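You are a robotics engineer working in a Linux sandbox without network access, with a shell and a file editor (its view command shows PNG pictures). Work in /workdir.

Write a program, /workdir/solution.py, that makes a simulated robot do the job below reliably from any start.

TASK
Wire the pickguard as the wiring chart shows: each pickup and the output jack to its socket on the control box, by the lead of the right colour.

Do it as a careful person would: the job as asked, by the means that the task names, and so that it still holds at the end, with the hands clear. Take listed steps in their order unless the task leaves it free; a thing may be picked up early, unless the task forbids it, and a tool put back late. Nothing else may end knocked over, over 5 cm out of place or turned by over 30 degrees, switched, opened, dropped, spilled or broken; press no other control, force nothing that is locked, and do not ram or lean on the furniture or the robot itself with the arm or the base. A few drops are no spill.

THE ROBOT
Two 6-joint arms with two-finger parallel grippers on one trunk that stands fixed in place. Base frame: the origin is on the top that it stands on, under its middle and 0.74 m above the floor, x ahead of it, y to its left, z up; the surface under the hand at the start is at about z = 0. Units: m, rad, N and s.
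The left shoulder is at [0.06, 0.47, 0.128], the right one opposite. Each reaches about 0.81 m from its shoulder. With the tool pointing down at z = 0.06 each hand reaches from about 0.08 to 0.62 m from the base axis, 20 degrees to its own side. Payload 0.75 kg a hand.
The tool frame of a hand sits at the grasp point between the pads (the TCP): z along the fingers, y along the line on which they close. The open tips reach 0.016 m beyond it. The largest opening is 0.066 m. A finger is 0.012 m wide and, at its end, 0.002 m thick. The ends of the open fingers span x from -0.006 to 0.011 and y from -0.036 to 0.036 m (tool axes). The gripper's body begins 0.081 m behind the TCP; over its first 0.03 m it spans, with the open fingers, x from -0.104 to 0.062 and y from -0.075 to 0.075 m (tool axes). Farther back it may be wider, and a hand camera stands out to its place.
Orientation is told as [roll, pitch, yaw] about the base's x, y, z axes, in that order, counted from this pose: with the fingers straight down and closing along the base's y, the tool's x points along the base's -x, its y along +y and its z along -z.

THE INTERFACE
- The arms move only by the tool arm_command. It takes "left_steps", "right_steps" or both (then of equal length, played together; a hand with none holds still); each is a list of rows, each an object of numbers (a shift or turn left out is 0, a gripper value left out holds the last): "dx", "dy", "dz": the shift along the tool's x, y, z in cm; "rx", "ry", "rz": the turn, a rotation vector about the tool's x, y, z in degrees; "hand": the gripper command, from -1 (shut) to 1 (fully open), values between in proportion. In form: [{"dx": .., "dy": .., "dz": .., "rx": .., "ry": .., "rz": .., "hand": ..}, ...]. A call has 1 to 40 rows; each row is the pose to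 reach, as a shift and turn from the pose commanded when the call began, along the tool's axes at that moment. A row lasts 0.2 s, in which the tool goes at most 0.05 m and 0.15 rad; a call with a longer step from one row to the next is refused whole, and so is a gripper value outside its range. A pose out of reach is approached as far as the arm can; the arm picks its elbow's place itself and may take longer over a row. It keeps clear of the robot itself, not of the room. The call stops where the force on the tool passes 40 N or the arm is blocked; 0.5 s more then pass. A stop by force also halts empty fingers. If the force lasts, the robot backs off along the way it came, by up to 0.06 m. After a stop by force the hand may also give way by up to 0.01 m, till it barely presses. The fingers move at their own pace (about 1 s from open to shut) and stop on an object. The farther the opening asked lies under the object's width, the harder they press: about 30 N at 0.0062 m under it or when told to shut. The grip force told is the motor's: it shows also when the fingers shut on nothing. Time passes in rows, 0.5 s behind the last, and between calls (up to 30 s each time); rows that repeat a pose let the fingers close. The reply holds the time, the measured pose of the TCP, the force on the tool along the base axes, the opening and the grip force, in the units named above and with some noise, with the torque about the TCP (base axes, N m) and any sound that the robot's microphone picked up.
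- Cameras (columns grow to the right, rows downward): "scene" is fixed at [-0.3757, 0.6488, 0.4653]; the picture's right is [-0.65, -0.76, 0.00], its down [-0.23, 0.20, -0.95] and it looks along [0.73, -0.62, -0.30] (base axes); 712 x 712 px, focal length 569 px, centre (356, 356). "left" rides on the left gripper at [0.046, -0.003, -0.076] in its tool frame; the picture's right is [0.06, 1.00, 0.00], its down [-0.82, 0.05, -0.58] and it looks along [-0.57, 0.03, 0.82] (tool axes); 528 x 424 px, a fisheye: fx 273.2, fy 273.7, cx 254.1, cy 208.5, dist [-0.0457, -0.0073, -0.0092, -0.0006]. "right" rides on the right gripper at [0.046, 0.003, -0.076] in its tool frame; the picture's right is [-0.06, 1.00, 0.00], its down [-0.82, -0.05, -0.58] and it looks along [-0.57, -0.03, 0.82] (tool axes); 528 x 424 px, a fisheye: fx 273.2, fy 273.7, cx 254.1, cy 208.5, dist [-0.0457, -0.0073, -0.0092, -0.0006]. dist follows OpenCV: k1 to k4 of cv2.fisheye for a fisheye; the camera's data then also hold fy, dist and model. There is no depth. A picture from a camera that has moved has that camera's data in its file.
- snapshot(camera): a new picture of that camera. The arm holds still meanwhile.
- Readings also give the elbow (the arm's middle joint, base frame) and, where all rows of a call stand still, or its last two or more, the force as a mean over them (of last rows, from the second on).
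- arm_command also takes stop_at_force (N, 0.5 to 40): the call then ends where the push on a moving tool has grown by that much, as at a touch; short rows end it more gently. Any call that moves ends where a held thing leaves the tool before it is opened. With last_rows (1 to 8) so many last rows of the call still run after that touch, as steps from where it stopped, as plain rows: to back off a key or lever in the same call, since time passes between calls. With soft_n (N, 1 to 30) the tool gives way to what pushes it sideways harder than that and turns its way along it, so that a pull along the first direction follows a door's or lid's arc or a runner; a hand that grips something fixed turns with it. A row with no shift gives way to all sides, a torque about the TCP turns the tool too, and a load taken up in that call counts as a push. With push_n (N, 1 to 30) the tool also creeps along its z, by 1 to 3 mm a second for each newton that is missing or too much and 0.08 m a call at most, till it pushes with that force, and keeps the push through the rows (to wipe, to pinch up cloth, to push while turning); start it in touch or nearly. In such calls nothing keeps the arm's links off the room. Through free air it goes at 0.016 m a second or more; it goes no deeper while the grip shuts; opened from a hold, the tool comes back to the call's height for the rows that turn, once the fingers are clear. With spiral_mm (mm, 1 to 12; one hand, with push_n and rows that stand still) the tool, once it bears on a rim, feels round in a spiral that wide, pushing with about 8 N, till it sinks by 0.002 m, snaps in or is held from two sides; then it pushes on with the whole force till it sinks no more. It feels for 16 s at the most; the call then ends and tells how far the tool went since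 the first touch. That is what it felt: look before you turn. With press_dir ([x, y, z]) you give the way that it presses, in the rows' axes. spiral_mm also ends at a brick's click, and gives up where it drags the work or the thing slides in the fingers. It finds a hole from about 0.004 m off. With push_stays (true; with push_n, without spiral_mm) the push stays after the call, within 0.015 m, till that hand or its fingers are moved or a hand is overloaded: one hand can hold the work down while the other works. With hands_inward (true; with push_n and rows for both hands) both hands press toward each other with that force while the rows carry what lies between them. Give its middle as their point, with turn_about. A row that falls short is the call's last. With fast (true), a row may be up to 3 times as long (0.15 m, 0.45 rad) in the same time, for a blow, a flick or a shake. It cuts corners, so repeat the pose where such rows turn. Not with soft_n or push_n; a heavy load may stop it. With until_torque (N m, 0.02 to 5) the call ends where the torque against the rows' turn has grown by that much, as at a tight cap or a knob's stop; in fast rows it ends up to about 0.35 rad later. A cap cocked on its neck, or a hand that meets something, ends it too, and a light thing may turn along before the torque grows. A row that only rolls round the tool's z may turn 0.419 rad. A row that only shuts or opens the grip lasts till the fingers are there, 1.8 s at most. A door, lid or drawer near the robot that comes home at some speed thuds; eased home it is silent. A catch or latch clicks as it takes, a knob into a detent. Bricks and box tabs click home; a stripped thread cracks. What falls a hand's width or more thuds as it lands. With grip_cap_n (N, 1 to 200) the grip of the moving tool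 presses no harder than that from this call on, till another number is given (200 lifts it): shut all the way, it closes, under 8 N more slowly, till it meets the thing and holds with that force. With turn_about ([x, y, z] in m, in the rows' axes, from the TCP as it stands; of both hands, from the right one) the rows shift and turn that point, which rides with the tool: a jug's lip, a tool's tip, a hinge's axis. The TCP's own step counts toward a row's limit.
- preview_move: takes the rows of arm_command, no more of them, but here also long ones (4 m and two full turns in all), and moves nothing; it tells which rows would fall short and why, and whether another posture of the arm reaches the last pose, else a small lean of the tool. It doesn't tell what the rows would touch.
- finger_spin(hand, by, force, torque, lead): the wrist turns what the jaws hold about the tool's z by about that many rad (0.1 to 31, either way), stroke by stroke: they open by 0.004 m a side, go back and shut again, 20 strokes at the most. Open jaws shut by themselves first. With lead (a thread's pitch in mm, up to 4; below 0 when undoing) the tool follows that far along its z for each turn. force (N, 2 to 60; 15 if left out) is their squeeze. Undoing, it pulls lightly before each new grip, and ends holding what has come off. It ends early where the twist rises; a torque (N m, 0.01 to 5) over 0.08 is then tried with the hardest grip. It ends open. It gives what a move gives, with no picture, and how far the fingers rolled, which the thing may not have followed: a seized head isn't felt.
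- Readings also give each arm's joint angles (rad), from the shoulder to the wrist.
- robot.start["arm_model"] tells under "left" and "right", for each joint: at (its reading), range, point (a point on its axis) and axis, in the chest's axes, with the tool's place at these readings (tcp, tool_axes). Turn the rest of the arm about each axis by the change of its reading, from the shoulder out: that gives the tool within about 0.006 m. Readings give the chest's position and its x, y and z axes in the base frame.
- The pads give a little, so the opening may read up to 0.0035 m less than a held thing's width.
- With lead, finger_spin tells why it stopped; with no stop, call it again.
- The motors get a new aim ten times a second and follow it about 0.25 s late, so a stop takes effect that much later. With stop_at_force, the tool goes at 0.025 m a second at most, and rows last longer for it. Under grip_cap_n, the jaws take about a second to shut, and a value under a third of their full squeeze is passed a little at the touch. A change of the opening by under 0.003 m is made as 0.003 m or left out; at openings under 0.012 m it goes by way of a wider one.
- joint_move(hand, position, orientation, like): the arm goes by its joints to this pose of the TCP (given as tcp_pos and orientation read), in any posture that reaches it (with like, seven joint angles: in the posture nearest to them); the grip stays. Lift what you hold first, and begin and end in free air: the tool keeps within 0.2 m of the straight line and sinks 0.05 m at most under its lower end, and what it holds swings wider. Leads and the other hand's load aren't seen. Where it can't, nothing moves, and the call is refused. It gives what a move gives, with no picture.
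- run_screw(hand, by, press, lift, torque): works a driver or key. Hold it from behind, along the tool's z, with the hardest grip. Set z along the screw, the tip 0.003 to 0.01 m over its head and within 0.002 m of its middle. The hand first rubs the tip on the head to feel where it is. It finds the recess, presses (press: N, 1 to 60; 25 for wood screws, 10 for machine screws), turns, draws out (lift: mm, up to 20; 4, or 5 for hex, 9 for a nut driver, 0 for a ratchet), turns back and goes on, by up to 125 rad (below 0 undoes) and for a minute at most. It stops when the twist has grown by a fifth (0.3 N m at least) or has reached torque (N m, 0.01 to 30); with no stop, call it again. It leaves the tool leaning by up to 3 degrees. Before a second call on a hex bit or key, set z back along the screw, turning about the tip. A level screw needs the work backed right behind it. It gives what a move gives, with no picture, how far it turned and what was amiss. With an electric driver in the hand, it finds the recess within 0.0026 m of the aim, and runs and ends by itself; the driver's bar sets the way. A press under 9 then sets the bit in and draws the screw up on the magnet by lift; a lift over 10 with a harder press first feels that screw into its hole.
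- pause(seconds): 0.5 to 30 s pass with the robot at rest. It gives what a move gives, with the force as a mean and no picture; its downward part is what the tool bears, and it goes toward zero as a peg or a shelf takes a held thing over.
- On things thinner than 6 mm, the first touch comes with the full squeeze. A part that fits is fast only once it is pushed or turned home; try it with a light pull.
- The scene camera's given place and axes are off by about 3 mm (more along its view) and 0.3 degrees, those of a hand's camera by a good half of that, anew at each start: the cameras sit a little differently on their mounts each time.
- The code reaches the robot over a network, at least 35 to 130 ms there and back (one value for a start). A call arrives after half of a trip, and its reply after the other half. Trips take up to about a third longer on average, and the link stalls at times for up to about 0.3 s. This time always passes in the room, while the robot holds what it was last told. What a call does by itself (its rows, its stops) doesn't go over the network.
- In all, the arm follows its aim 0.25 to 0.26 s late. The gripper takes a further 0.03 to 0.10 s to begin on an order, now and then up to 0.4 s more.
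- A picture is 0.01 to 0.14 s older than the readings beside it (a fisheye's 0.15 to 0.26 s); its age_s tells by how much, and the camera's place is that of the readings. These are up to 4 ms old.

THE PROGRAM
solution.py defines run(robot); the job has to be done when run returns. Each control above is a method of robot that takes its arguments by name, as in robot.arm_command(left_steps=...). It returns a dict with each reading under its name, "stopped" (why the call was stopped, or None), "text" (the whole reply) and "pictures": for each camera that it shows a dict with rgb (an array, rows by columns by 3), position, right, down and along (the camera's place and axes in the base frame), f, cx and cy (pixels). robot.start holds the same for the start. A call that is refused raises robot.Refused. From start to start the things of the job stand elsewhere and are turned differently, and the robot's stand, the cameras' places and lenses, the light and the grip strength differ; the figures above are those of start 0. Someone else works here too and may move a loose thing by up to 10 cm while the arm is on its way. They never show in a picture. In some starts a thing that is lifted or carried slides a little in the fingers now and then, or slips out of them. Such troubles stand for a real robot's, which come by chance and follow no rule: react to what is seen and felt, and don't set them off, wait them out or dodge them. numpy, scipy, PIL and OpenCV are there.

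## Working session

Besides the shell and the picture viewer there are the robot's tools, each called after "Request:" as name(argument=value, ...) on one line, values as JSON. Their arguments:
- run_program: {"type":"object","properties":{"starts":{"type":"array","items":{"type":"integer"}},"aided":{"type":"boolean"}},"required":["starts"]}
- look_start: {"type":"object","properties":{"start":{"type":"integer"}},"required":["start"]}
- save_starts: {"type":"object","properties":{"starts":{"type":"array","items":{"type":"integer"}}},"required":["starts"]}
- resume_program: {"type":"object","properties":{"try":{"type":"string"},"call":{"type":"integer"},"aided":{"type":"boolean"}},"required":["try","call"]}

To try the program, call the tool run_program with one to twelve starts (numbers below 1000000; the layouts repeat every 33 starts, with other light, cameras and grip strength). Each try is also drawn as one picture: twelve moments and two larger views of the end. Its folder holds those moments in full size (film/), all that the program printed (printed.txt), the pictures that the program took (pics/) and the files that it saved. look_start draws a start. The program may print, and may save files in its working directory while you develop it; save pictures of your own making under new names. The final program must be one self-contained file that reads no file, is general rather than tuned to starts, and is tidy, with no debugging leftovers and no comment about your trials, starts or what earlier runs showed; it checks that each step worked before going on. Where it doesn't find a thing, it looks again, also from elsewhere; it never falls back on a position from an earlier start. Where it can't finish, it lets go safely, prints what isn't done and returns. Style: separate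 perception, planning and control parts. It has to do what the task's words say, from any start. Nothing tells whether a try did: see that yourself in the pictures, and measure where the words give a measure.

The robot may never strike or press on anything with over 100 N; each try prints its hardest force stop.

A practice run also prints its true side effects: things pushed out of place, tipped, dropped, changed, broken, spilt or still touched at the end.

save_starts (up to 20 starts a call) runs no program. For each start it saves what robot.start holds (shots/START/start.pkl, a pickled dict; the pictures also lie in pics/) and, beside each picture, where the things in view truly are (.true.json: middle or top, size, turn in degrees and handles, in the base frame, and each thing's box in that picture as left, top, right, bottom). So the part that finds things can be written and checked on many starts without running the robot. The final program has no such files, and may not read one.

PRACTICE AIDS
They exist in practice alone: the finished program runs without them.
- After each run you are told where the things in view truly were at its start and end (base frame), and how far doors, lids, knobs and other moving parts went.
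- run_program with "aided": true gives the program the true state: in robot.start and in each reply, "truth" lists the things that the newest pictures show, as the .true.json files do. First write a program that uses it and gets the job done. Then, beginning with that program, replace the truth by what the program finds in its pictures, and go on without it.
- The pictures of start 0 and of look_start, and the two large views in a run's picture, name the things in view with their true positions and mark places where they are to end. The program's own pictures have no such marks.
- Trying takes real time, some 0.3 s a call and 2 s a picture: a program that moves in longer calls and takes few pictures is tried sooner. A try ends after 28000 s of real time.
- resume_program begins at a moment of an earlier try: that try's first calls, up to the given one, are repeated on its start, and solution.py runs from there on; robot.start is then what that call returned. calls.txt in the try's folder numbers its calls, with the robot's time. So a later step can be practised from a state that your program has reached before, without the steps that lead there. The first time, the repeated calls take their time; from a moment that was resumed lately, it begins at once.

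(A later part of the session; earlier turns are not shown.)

Request:
run_program(starts=[400,401,402,403,404,405,406,407,408,409,410])

```text
start 400: the program ran to its end; ended at 583 s after 690 calls; force stops 0; side effects: none; picture: runs/050_start400/film.png
truly, at the start (base frame, m): white lead middle [0.248, 0.055, 0.002]; white plug middle [0.164, -0.004, 0.005], turned 113.0 degrees; white plug middle [0.147, 0.034, 0.005], turned 113.0 degrees; yellow lead middle [0.247, -0.165, 0.002]; yellow plug middle [0.246, -0.074, 0.005], turned -22.0 degrees; yellow plug middle [0.285, -0.089, 0.005], turned -22.0 degrees; blue lead middle [0.21, -0.302, 0.002]; blue plug middle [0.198, -0.222, 0.005], turned -6.0 degrees; blue plug middle [0.24, -0.226, 0.005], turned -6.0 degrees; red lead middle [0.347, -0.399, 0.004]; red plug middle [0.296, -0.42, 0.005], turned 123.0 degrees; red plug middle [0.272, -0.385, 0.005], turned 123.0 degrees; long tone bar middle [0.315, 0.37, 0.007], turned 0.0 degrees; bridge plate middle [0.435, 0.31, 0.01], turned 0.0 degrees; plate rest middle [0.435, 0.31, 0.004], turned -90.0 degrees; short tone bar middle [0.305, 0.33, 0.006], turned 0.0 degrees
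truly, at the end (base frame, m): white lead middle [0.325, -0.082, 0.03]; white plug middle [0.393, 0.0, 0.039], turned 90.0 degrees; white plug middle [0.394, -0.166, 0.038], turned -90.0 degrees; yellow lead middle [0.314, -0.131, 0.019]; yellow plug middle [0.394, -0.053, 0.039], turned -90.0 degrees; yellow plug middle [0.394, -0.2, 0.038], turned -90.0 degrees; blue lead middle [0.326, -0.173, 0.02]; blue plug middle [0.394, -0.106, 0.038], turned -90.0 degrees; blue plug middle [0.394, -0.234, 0.038], turned -90.0 degrees; red lead middle [0.332, -0.297, 0.034]; red plug middle [0.394, -0.268, 0.038], turned -90.0 degrees; red plug middle [0.394, -0.36, 0.038], turned -90.0 degrees; long tone bar middle [0.315, 0.37, 0.007], turned 0.0 degrees; short tone bar middle [0.305, 0.33, 0.006], turned 0.0 degrees; finger brace middle [0.29, 0.29, 0.005], turned 0.0 degrees; finger brace middle [0.295, 0.255, 0.005], turned -2.0 degrees
All four leads are plugged in as the chart shows.

start 401: the program ran to its end; ended at 671 s after 747 calls; force stops 0; side effects: none; picture: runs/050_start401/film.png
truly, at the start (base frame, m): white lead middle [0.365, 0.164, 0.002]; white plug middle [0.285, 0.099, 0.005], turned 117.0 degrees; white plug middle [0.266, 0.136, 0.005], turned 117.0 degrees; yellow lead middle [0.15, -0.097, 0.002]; yellow plug middle [0.156, -0.004, 0.005], turned -17.0 degrees; yellow plug middle [0.196, -0.016, 0.005], turned -17.0 degrees; blue lead middle [0.209, -0.319, 0.002]; blue plug middle [0.21, -0.238, 0.005], turned -15.0 degrees; blue plug middle [0.25, -0.249, 0.005], turned -15.0 degrees; red lead middle [0.298, -0.533, 0.002]; red plug middle [0.223, -0.546, 0.005], turned 84.0 degrees; red plug middle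 [0.228, -0.504, 0.005], turned 84.0 degrees; bracing leaflet middle [0.583, 0.545, 0.133], turned -90.0 degrees; long tone bar middle [0.265, 0.32, 0.007], turned 0.0 degrees; bridge plate middle [0.385, 0.26, 0.01], turned 0.0 degrees; plate rest middle [0.385, 0.26, 0.004], turned -90.0 degrees
truly, at the end (base frame, m): white lead middle [0.332, -0.147, 0.04]; white plug middle [0.344, -0.05, 0.039], turned 90.0 degrees; white plug middle [0.344, -0.216, 0.039], turned -90.0 degrees; yellow lead middle [0.263, -0.177, 0.02]; yellow plug middle [0.344, -0.103, 0.039], turned -90.0 degrees; yellow plug middle [0.344, -0.25, 0.038], turned -90.0 degrees; blue lead middle [0.274, -0.222, 0.024]; blue plug middle [0.344, -0.156, 0.038], turned -90.0 degrees; blue plug middle [0.344, -0.284, 0.039], turned -90.0 degrees; red lead middle [0.274, -0.362, 0.027]; red plug middle [0.344, -0.318, 0.038], turned -90.0 degrees; red plug middle [0.344, -0.41, 0.038], turned -90.0 degrees; long tone bar middle [0.265, 0.32, 0.007], turned 0.0 degrees; short tone bar middle [0.255, 0.28, 0.006], turned 0.0 degrees; finger brace middle [0.24, 0.24, 0.005], turned 0.0 degrees; bridge plate middle [0.385, 0.26, 0.01], turned 0.0 degrees
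All four leads are plugged in as the chart shows.

start 402: the program ran to its end; ended at 658 s after 760 calls; force stops 0; side effects: none; picture: runs/050_start402/film.png
truly, at the start (base frame, m): white lead middle [0.305, 0.044, 0.002]; white plug middle [0.2, 0.054, 0.005], turned 63.0 degrees; white plug middle [0.219, 0.091, 0.005], turned 63.0 degrees; yellow lead middle [0.192, -0.13, 0.002]; yellow plug middle [0.2, -0.037, 0.005], turned -18.0 degrees; yellow plug middle [0.239, -0.05, 0.005], turned -18.0 degrees; blue lead middle [0.235, -0.293, 0.002]; blue plug middle [0.239, -0.212, 0.005], turned -18.0 degrees; blue plug middle [0.279, -0.225, 0.005], turned -18.0 degrees; red lead middle [0.285, -0.458, 0.002]; red plug middle [0.23, -0.51, 0.005], turned 117.0 degrees; red plug middle [0.211, -0.473, 0.005], turned 117.0 degrees; long tone bar middle [0.315, 0.32, 0.007], turned 0.0 degrees; bracing leaflet middle [0.633, 0.545, 0.133], turned -90.0 degrees; bridge plate middle [0.435, 0.26, 0.01], turned 0.0 degrees; short tone bar middle [0.305, 0.28, 0.006], turned 0.0 degrees
truly, at the end (base frame, m): white lead middle [0.31, -0.135, 0.034]; white plug middle [0.394, -0.216, 0.039], turned -70.0 degrees; white plug middle [0.393, -0.05, 0.039], turned -90.0 degrees; yellow lead middle [0.312, -0.177, 0.022]; yellow plug middle [0.394, -0.103, 0.039], turned -90.0 degrees; yellow plug middle [0.394, -0.25, 0.038], turned -90.0 degrees; blue lead middle [0.323, -0.221, 0.025]; blue plug middle [0.394, -0.156, 0.039], turned -90.0 degrees; blue plug middle [0.394, -0.284, 0.039], turned -90.0 degrees; red lead middle [0.324, -0.362, 0.028]; red plug middle [0.394, -0.318, 0.038], turned -90.0 degrees; red plug middle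 [0.394, -0.41, 0.039], turned -90.0 degrees; long tone bar middle [0.315, 0.32, 0.007], turned 0.0 degrees; short tone bar middle [0.305, 0.28, 0.006], turned 0.0 degrees; finger brace middle [0.29, 0.24, 0.005], turned 0.0 degrees; finger brace middle [0.295, 0.205, 0.005], turned -2.0 degrees
All four leads are plugged in as the chart shows.

start 403: the program ran to its end; ended at 800 s after 850 calls; force stops 0; side effects: none; picture: runs/050_start403/film.png
truly, at the start (base frame, m): white lead middle [0.241, 0.059, 0.002]; white plug middle [0.169, -0.014, 0.005], turned 123.0 degrees; white plug middle [0.146, 0.021, 0.005], turned 123.0 degrees; yellow lead middle [0.296, -0.193, 0.002]; yellow plug middle [0.241, -0.121, 0.005], turned 32.0 degrees; yellow plug middle [0.277, -0.099, 0.005], turned 32.0 degrees; blue lead middle [0.223, -0.319, 0.002]; blue plug middle [0.198, -0.242, 0.005], turned 3.0 degrees; blue plug middle [0.24, -0.24, 0.005], turned 3.0 degrees; red lead middle [0.316, -0.509, 0.002]; red plug middle [0.242, -0.522, 0.005], turned 84.0 degrees; red plug middle [0.246, -0.48, 0.005], turned 84.0 degrees; long tone bar middle [0.315, 0.32, 0.007], turned 0.0 degrees; bracing leaflet middle [0.634, 0.545, 0.133], turned -90.0 degrees; bridge plate middle [0.435, 0.26, 0.01], turned 0.0 degrees; short tone bar middle [0.305, 0.28, 0.006], turned 0.0 degrees
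truly, at the end (base frame, m): white lead middle [0.337, -0.129, 0.04]; white plug middle [0.393, -0.05, 0.038], turned 90.0 degrees; white plug middle [0.393, -0.216, 0.039], turned -90.0 degrees; yellow lead middle [0.321, -0.178, 0.028]; yellow plug middle [0.393, -0.103, 0.039], turned -90.0 degrees; yellow plug middle [0.393, -0.25, 0.039], turned -90.0 degrees; blue lead middle [0.325, -0.222, 0.02]; blue plug middle [0.393, -0.156, 0.038], turned -90.0 degrees; blue plug middle [0.393, -0.284, 0.038], turned -90.0 degrees; red lead middle [0.334, -0.373, 0.03]; red plug middle [0.393, -0.41, 0.039], turned -89.0 degrees; red plug middle [0.394, -0.318, 0.039], turned -90.0 degrees; long tone bar middle [0.315, 0.32, 0.007], turned 0.0 degrees; short tone bar middle [0.305, 0.28, 0.006], turned 0.0 degrees; finger brace middle [0.29, 0.24, 0.005], turned 0.0 degrees; finger brace middle [0.295, 0.205, 0.005], turned -2.0 degrees
All four leads are plugged in as the chart shows.

start 404: the program ran to its end; ended at 801 s after 917 calls; force stops 0; side effects: none; picture: runs/050_start404/film.png
truly, at the start (base frame, m): white lead middle [0.419, 0.137, 0.002]; white plug middle [0.334, 0.079, 0.005], turned 112.0 degrees; white plug middle [0.318, 0.118, 0.005], turned 112.0 degrees; yellow lead middle [0.137, -0.239, 0.002]; yellow plug middle [0.136, -0.146, 0.005], turned -13.0 degrees; yellow plug middle [0.177, -0.156, 0.005], turned -13.0 degrees; blue lead middle [0.245, -0.38, 0.002]; blue plug middle [0.203, -0.32, 0.005], turned 33.0 degrees; blue plug middle [0.238, -0.298, 0.005], turned 33.0 degrees; red lead middle [0.312, -0.455, 0.002]; red plug middle [0.254, -0.478, 0.005], turned 115.0 degrees; red plug middle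 [0.236, -0.44, 0.005], turned 115.0 degrees; bracing leaflet middle [0.584, 0.545, 0.133], turned -90.0 degrees; long tone bar middle [0.265, 0.32, 0.007], turned 0.0 degrees; bridge plate middle [0.385, 0.26, 0.01], turned 0.0 degrees; wiring chart middle [0.584, -0.21, 0.133], turned -90.0 degrees
truly, at the end (base frame, m): white lead middle [0.331, -0.143, 0.042]; white plug middle [0.343, -0.05, 0.038], turned 89.0 degrees; white plug middle [0.343, -0.216, 0.038], turned -90.0 degrees; yellow lead middle [0.262, -0.177, 0.02]; yellow plug middle [0.343, -0.103, 0.038], turned -90.0 degrees; yellow plug middle [0.343, -0.25, 0.039], turned -90.0 degrees; blue lead middle [0.274, -0.217, 0.022]; blue plug middle [0.343, -0.156, 0.038], turned -90.0 degrees; blue plug middle [0.343, -0.284, 0.038], turned -90.0 degrees; red lead middle [0.28, -0.35, 0.031]; red plug middle [0.343, -0.318, 0.039], turned -89.0 degrees; red plug middle [0.343, -0.41, 0.038], turned -90.0 degrees; long tone bar middle [0.265, 0.32, 0.007], turned 0.0 degrees; short tone bar middle [0.255, 0.28, 0.006], turned 0.0 degrees; finger brace middle [0.24, 0.24, 0.005], turned 0.0 degrees; bridge plate middle [0.385, 0.26, 0.01], turned 0.0 degrees
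All four leads are plugged in as the chart shows.

start 405: the program ran to its end; ended at 804 s after 844 calls; force stops 0; side effects: none; picture: runs/050_start405/film.png
truly, at the start (base frame, m): white lead middle [0.364, 0.182, 0.002]; white plug middle [0.269, 0.142, 0.005], turned 100.0 degrees; white plug middle [0.262, 0.184, 0.005], turned 100.0 degrees; yellow lead middle [0.203, -0.088, 0.002]; yellow plug middle [0.237, -0.001, 0.005], turned -35.0 degrees; yellow plug middle [0.271, -0.025, 0.005], turned -35.0 degrees; blue lead middle [0.29, -0.347, 0.002]; blue plug middle [0.23, -0.292, 0.005], turned 33.0 degrees; blue plug middle [0.266, -0.27, 0.005], turned 33.0 degrees; red lead middle [0.461, -0.456, 0.002]; red plug middle [0.402, -0.503, 0.005], turned 112.0 degrees; red plug middle [0.386, -0.464, 0.005], turned 112.0 degrees; long tone bar middle [0.315, 0.37, 0.007], turned 0.0 degrees; bridge plate middle [0.435, 0.31, 0.01], turned 0.0 degrees; plate rest middle [0.435, 0.31, 0.004], turned -90.0 degrees; short tone bar middle [0.305, 0.33, 0.006], turned 0.0 degrees
truly, at the end (base frame, m): white lead middle [0.38, -0.094, 0.041]; white plug middle [0.393, 0.0, 0.038], turned 89.0 degrees; white plug middle [0.393, -0.166, 0.039], turned -90.0 degrees; yellow lead middle [0.312, -0.127, 0.02]; yellow plug middle [0.393, -0.053, 0.038], turned -90.0 degrees; yellow plug middle [0.393, -0.2, 0.038], turned -90.0 degrees; blue lead middle [0.325, -0.171, 0.021]; blue plug middle [0.394, -0.106, 0.039], turned -90.0 degrees; blue plug middle [0.393, -0.234, 0.038], turned -90.0 degrees; red lead middle [0.375, -0.303, 0.033]; red plug middle [0.393, -0.268, 0.039], turned -90.0 degrees; red plug middle [0.393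, -0.36, 0.038], turned 90.0 degrees; long tone bar middle [0.315, 0.37, 0.007], turned 0.0 degrees; short tone bar middle [0.305, 0.33, 0.006], turned 0.0 degrees; finger brace middle [0.29, 0.29, 0.005], turned 0.0 degrees; finger brace middle [0.295, 0.255, 0.005], turned -2.0 degrees
All four leads are plugged in as the chart shows.

start 406: the program ran to its end; ended at 778 s after 842 calls; force stops 0; side effects: none; picture: runs/050_start406/film.png
truly, at the start (base frame, m): white lead middle [0.467, 0.221, 0.002]; white plug middle [0.373, 0.18, 0.005], turned 101.0 degrees; white plug middle [0.364, 0.221, 0.005], turned 101.0 degrees; yellow lead middle [0.291, -0.056, 0.002]; yellow plug middle [0.228, 0.008, 0.005], turned 38.0 degrees; yellow plug middle [0.261, 0.034, 0.005], turned 38.0 degrees; blue lead middle [0.215, -0.264, 0.002]; blue plug middle [0.199, -0.185, 0.005], turned -3.0 degrees; blue plug middle [0.241, -0.187, 0.005], turned -3.0 degrees; red lead middle [0.321, -0.463, 0.002]; red plug middle [0.246, -0.456, 0.005], turned 68.0 degrees; red plug middle [0.262, -0.417, 0.005], turned 68.0 degrees; finger brace middle [0.295, 0.255, 0.005], turned -2.0 degrees; finger brace middle [0.29, 0.29, 0.005], turned 0.0 degrees; short tone bar middle [0.305, 0.33, 0.006], turned 0.0 degrees; bridge plate middle [0.435, 0.31, 0.01], turned 0.0 degrees
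truly, at the end (base frame, m): white lead middle [0.323, -0.065, 0.034]; white plug middle [0.393, 0.0, 0.039], turned 90.0 degrees; white plug middle [0.394, -0.166, 0.039], turned -90.0 degrees; yellow lead middle [0.313, -0.124, 0.02]; yellow plug middle [0.393, -0.053, 0.038], turned -90.0 degrees; yellow plug middle [0.394, -0.2, 0.039], turned -90.0 degrees; blue lead middle [0.324, -0.171, 0.023]; blue plug middle [0.394, -0.106, 0.039], turned -90.0 degrees; blue plug middle [0.394, -0.234, 0.038], turned -90.0 degrees; red lead middle [0.365, -0.317, 0.025]; red plug middle [0.394, -0.36, 0.039], turned -90.0 degrees; red plug middle [0.394, -0.268, 0.039], turned -90.0 degrees; long tone bar middle [0.315, 0.37, 0.007], turned 0.0 degrees; short tone bar middle [0.305, 0.33, 0.006], turned 0.0 degrees; finger brace middle [0.29, 0.29, 0.005], turned 0.0 degrees; finger brace middle [0.295, 0.255, 0.005], turned -2.0 degrees
All four leads are plugged in as the chart shows.

start 407: the program ran to its end; ended at 740 s after 805 calls; force stops 0; side effects: none; picture: runs/050_start407/film.png
truly, at the start (base frame, m): white lead middle [0.402, 0.236, 0.002]; white plug middle [0.325, 0.172, 0.005], turned 124.0 degrees; white plug middle [0.301, 0.207, 0.005], turned 124.0 degrees; yellow lead middle [0.122, -0.119, 0.002]; yellow plug middle [0.163, -0.035, 0.005], turned -39.0 degrees; yellow plug middle [0.195, -0.062, 0.005], turned -39.0 degrees; blue lead middle [0.21, -0.301, 0.002]; blue plug middle [0.23, -0.223, 0.005], turned -29.0 degrees; blue plug middle [0.267, -0.244, 0.005], turned -29.0 degrees; red lead middle [0.357, -0.436, 0.002]; red plug middle [0.286, -0.465, 0.005], turned 96.0 degrees; red plug middle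 [0.282, -0.423, 0.005], turned 96.0 degrees; long tone bar middle [0.315, 0.37, 0.007], turned 0.0 degrees; bridge plate middle [0.435, 0.31, 0.01], turned 0.0 degrees; plate rest middle [0.435, 0.31, 0.004], turned -90.0 degrees; short tone bar middle [0.305, 0.33, 0.006], turned 0.0 degrees
truly, at the end (base frame, m): white lead middle [0.324, -0.067, 0.036]; white plug middle [0.393, 0.0, 0.039], turned 90.0 degrees; white plug middle [0.393, -0.166, 0.038], turned -89.0 degrees; yellow lead middle [0.313, -0.128, 0.02]; yellow plug middle [0.393, -0.053, 0.038], turned -90.0 degrees; yellow plug middle [0.393, -0.2, 0.039], turned -90.0 degrees; blue lead middle [0.324, -0.171, 0.022]; blue plug middle [0.393, -0.106, 0.038], turned -90.0 degrees; blue plug middle [0.393, -0.234, 0.039], turned -90.0 degrees; red lead middle [0.328, -0.309, 0.028]; red plug middle [0.393, -0.268, 0.039], turned -90.0 degrees; red plug middle [0.394, -0.36, 0.039], turned -90.0 degrees; long tone bar middle [0.315, 0.37, 0.007], turned 0.0 degrees; short tone bar middle [0.305, 0.33, 0.006], turned 0.0 degrees; finger brace middle [0.29, 0.29, 0.005], turned 0.0 degrees; finger brace middle [0.295, 0.255, 0.005], turned -2.0 degrees
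All four leads are plugged in as the chart shows.

start 408: the program ran to its end; ended at 796 s after 970 calls; force stops 0; side effects: none; picture: runs/050_start408/film.png
truly, at the start (base frame, m): white lead middle [0.453, 0.15, 0.002]; white plug middle [0.356, 0.115, 0.005], turned 98.0 degrees; white plug middle [0.351, 0.156, 0.005], turned 98.0 degrees; yellow lead middle [0.19, -0.214, 0.002]; yellow plug middle [0.12, -0.153, 0.005], turned 36.0 degrees; yellow plug middle [0.154, -0.128, 0.005], turned 36.0 degrees; blue lead middle [0.23, -0.391, 0.002]; blue plug middle [0.208, -0.313, 0.005], turned 1.0 degrees; blue plug middle [0.25, -0.312, 0.005], turned 1.0 degrees; red lead middle [0.283, -0.509, 0.002]; red plug middle [0.22, -0.55, 0.005], turned 107.0 degrees; red plug middle [0.207, -0.51, 0.005], turned 107.0 degrees; bracing leaflet middle [0.584, 0.545, 0.133], turned -90.0 degrees; long tone bar middle [0.265, 0.32, 0.007], turned 0.0 degrees; bridge plate middle [0.385, 0.26, 0.01], turned 0.0 degrees; plate rest middle [0.385, 0.26, 0.004], turned -90.0 degrees
truly, at the end (base frame, m): white lead middle [0.261, -0.124, 0.027]; white plug middle [0.343, -0.05, 0.038], turned 165.0 degrees; white plug middle [0.343, -0.216, 0.039], turned -83.0 degrees; yellow lead middle [0.263, -0.178, 0.02]; yellow plug middle [0.343, -0.103, 0.038], turned -90.0 degrees; yellow plug middle [0.343, -0.25, 0.039], turned -90.0 degrees; blue lead middle [0.274, -0.222, 0.022]; blue plug middle [0.343, -0.156, 0.038], turned -90.0 degrees; blue plug middle [0.343, -0.284, 0.038], turned -90.0 degrees; red lead middle [0.293, -0.354, 0.028]; red plug middle [0.343, -0.318, 0.038], turned -90.0 degrees; red plug middle [0.343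, -0.41, 0.039], turned 89.0 degrees; long tone bar middle [0.265, 0.32, 0.007], turned 0.0 degrees; short tone bar middle [0.255, 0.28, 0.006], turned 0.0 degrees; finger brace middle [0.24, 0.24, 0.005], turned 0.0 degrees; bridge plate middle [0.385, 0.26, 0.01], turned 0.0 degrees
All four leads are plugged in as the chart shows.

start 409: the program ran to its end; ended at 645 s after 734 calls; force stops 0; side effects: none; picture: runs/050_start409/film.png
truly, at the start (base frame, m): white lead middle [0.249, -0.048, 0.002]; white plug middle [0.147, -0.035, 0.005], turned 71.0 degrees; white plug middle [0.161, 0.005, 0.005], turned 71.0 degrees; yellow lead middle [0.296, -0.236, 0.002]; yellow plug middle [0.248, -0.162, 0.005], turned 29.0 degrees; yellow plug middle [0.285, -0.142, 0.005], turned 29.0 degrees; blue lead middle [0.265, -0.42, 0.002]; blue plug middle [0.237, -0.349, 0.005], turned 16.0 degrees; blue plug middle [0.278, -0.337, 0.005], turned 16.0 degrees; red lead middle [0.355, -0.491, 0.002]; red plug middle [0.28, -0.488, 0.005], turned 71.0 degrees; red plug middle [0.293, -0.448, 0.005], turned 71.0 degrees; long tone bar middle [0.315, 0.32, 0.007], turned 0.0 degrees; bracing leaflet middle [0.633, 0.545, 0.133], turned -90.0 degrees; bridge plate middle [0.435, 0.26, 0.01], turned 0.0 degrees; short tone bar middle [0.305, 0.28, 0.006], turned 0.0 degrees
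truly, at the end (base frame, m): white lead middle [0.323, -0.134, 0.032]; white plug middle [0.394, -0.05, 0.039], turned 90.0 degrees; white plug middle [0.394, -0.216, 0.039], turned -90.0 degrees; yellow lead middle [0.313, -0.172, 0.02]; yellow plug middle [0.394, -0.103, 0.039], turned -90.0 degrees; yellow plug middle [0.394, -0.25, 0.038], turned -90.0 degrees; blue lead middle [0.325, -0.219, 0.02]; blue plug middle [0.394, -0.156, 0.038], turned -90.0 degrees; blue plug middle [0.394, -0.284, 0.038], turned -90.0 degrees; red lead middle [0.326, -0.361, 0.03]; red plug middle [0.394, -0.318, 0.039], turned -90.0 degrees; red plug middle [0.394, -0.41, 0.038], turned -90.0 degrees; long tone bar middle [0.315, 0.32, 0.007], turned 0.0 degrees; short tone bar middle [0.305, 0.28, 0.006], turned 0.0 degrees; finger brace middle [0.29, 0.24, 0.005], turned 0.0 degrees; finger brace middle [0.295, 0.205, 0.005], turned -2.0 degrees
All four leads are plugged in as the chart shows.

start 410: the program ran to its end; ended at 747 s after 864 calls; force stops 0; side effects: none; picture: runs/050_start410/film.png
truly, at the start (base frame, m): white lead middle [0.418, 0.228, 0.002]; white plug middle [0.351, 0.15, 0.005], turned 127.0 degrees; white plug middle [0.325, 0.183, 0.005], turned 127.0 degrees; yellow lead middle [0.211, -0.143, 0.002]; yellow plug middle [0.155, -0.068, 0.005], turned 23.0 degrees; yellow plug middle [0.194, -0.052, 0.005], turned 23.0 degrees; blue lead middle [0.273, -0.321, 0.002]; blue plug middle [0.253, -0.243, 0.005], turned -1.0 degrees; blue plug middle [0.295, -0.243, 0.005], turned -1.0 degrees; red lead middle [0.294, -0.477, 0.002]; red plug middle [0.22, -0.463, 0.005], turned 63.0 degrees; red plug middle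 [0.239, -0.425, 0.005], turned 63.0 degrees; finger brace middle [0.295, 0.255, 0.005], turned -2.0 degrees; finger brace middle [0.29, 0.29, 0.005], turned 0.0 degrees; short tone bar middle [0.305, 0.33, 0.006], turned 0.0 degrees; bridge plate middle [0.435, 0.31, 0.01], turned 0.0 degrees
truly, at the end (base frame, m): white lead middle [0.315, -0.082, 0.029]; white plug middle [0.393, 0.0, 0.038], turned 90.0 degrees; white plug middle [0.393, -0.166, 0.038], turned -90.0 degrees; yellow lead middle [0.313, -0.128, 0.02]; yellow plug middle [0.393, -0.053, 0.039], turned -90.0 degrees; yellow plug middle [0.393, -0.2, 0.038], turned -90.0 degrees; blue lead middle [0.325, -0.172, 0.02]; blue plug middle [0.393, -0.106, 0.038], turned -90.0 degrees; blue plug middle [0.393, -0.234, 0.038], turned -90.0 degrees; red lead middle [0.372, -0.317, 0.027]; red plug middle [0.393, -0.36, 0.039], turned -91.0 degrees; red plug middle [0.393, -0.268, 0.038], turned -90.0 degrees; long tone bar middle [0.315, 0.37, 0.007], turned 0.0 degrees; short tone bar middle [0.305, 0.33, 0.006], turned 0.0 degrees; finger brace middle [0.29, 0.29, 0.005], turned 0.0 degrees; finger brace middle [0.295, 0.255, 0.005], turned -2.0 degrees
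All four leads are plugged in as the chart shows.
```

View /workdir/runs/050_start405/film.png

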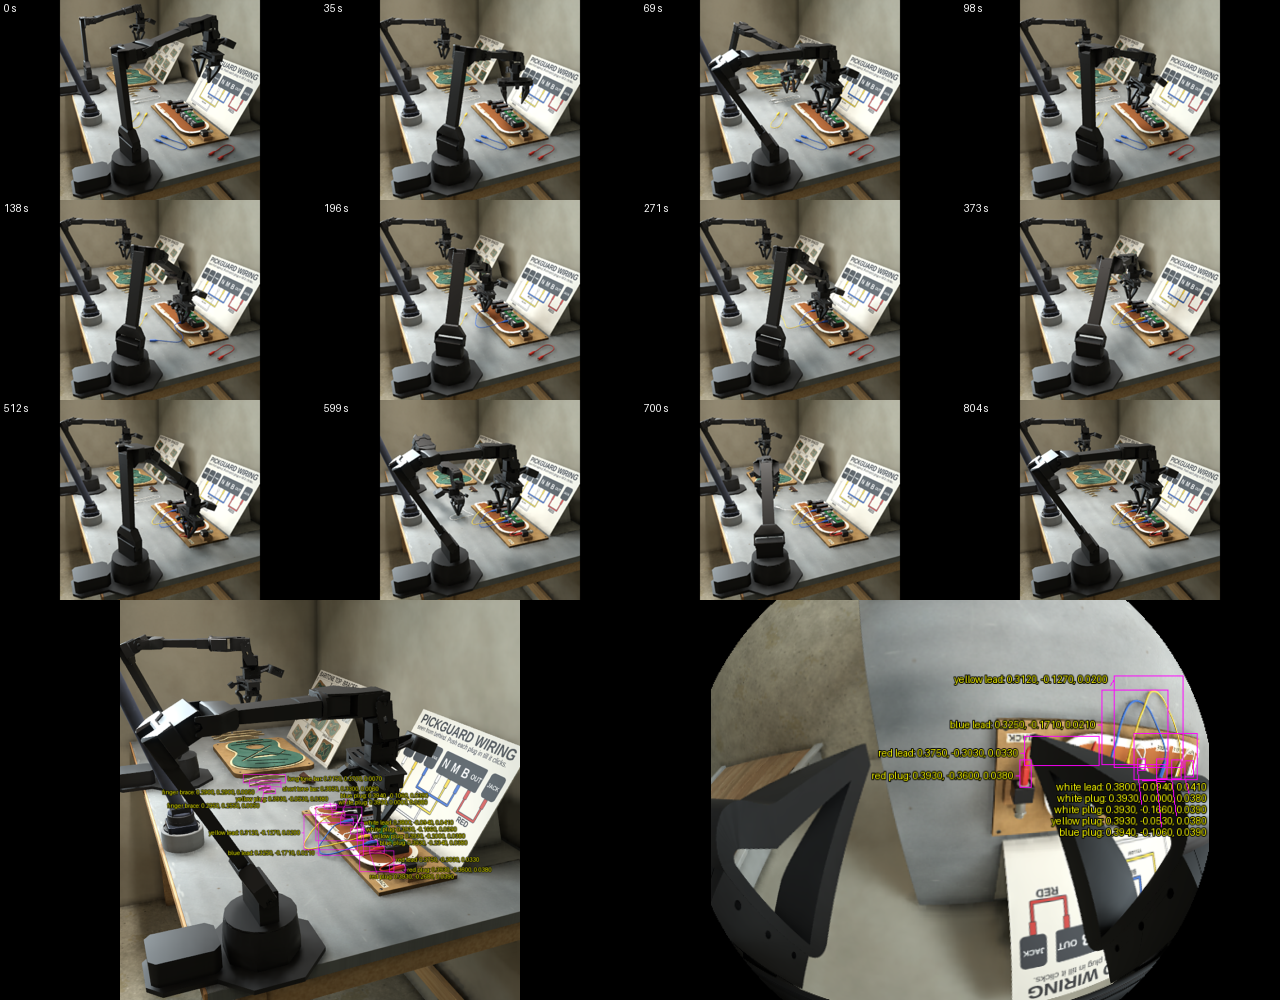

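```bash
cd /workdir; ls runs/050_start405 runs/050_start405/film; ls runs/050_start405/pics | tail -8
```

```text
runs/050_start405:
calls.txt
film
film.png
pics
printed.txt
solution.py

runs/050_start405/film:
00_0s.png
01_35s.png
02_69s.png
03_98s.png
04_138s.png
05_196s.png
06_271s.png
07_373s.png
08_512s.png
09_599s.png
10_700s.png
11_804s.png
884_right.json
884_right.png
888_right.json
888_right.png
892_right.json
892_right.png
896_right.json
896_right.png
```

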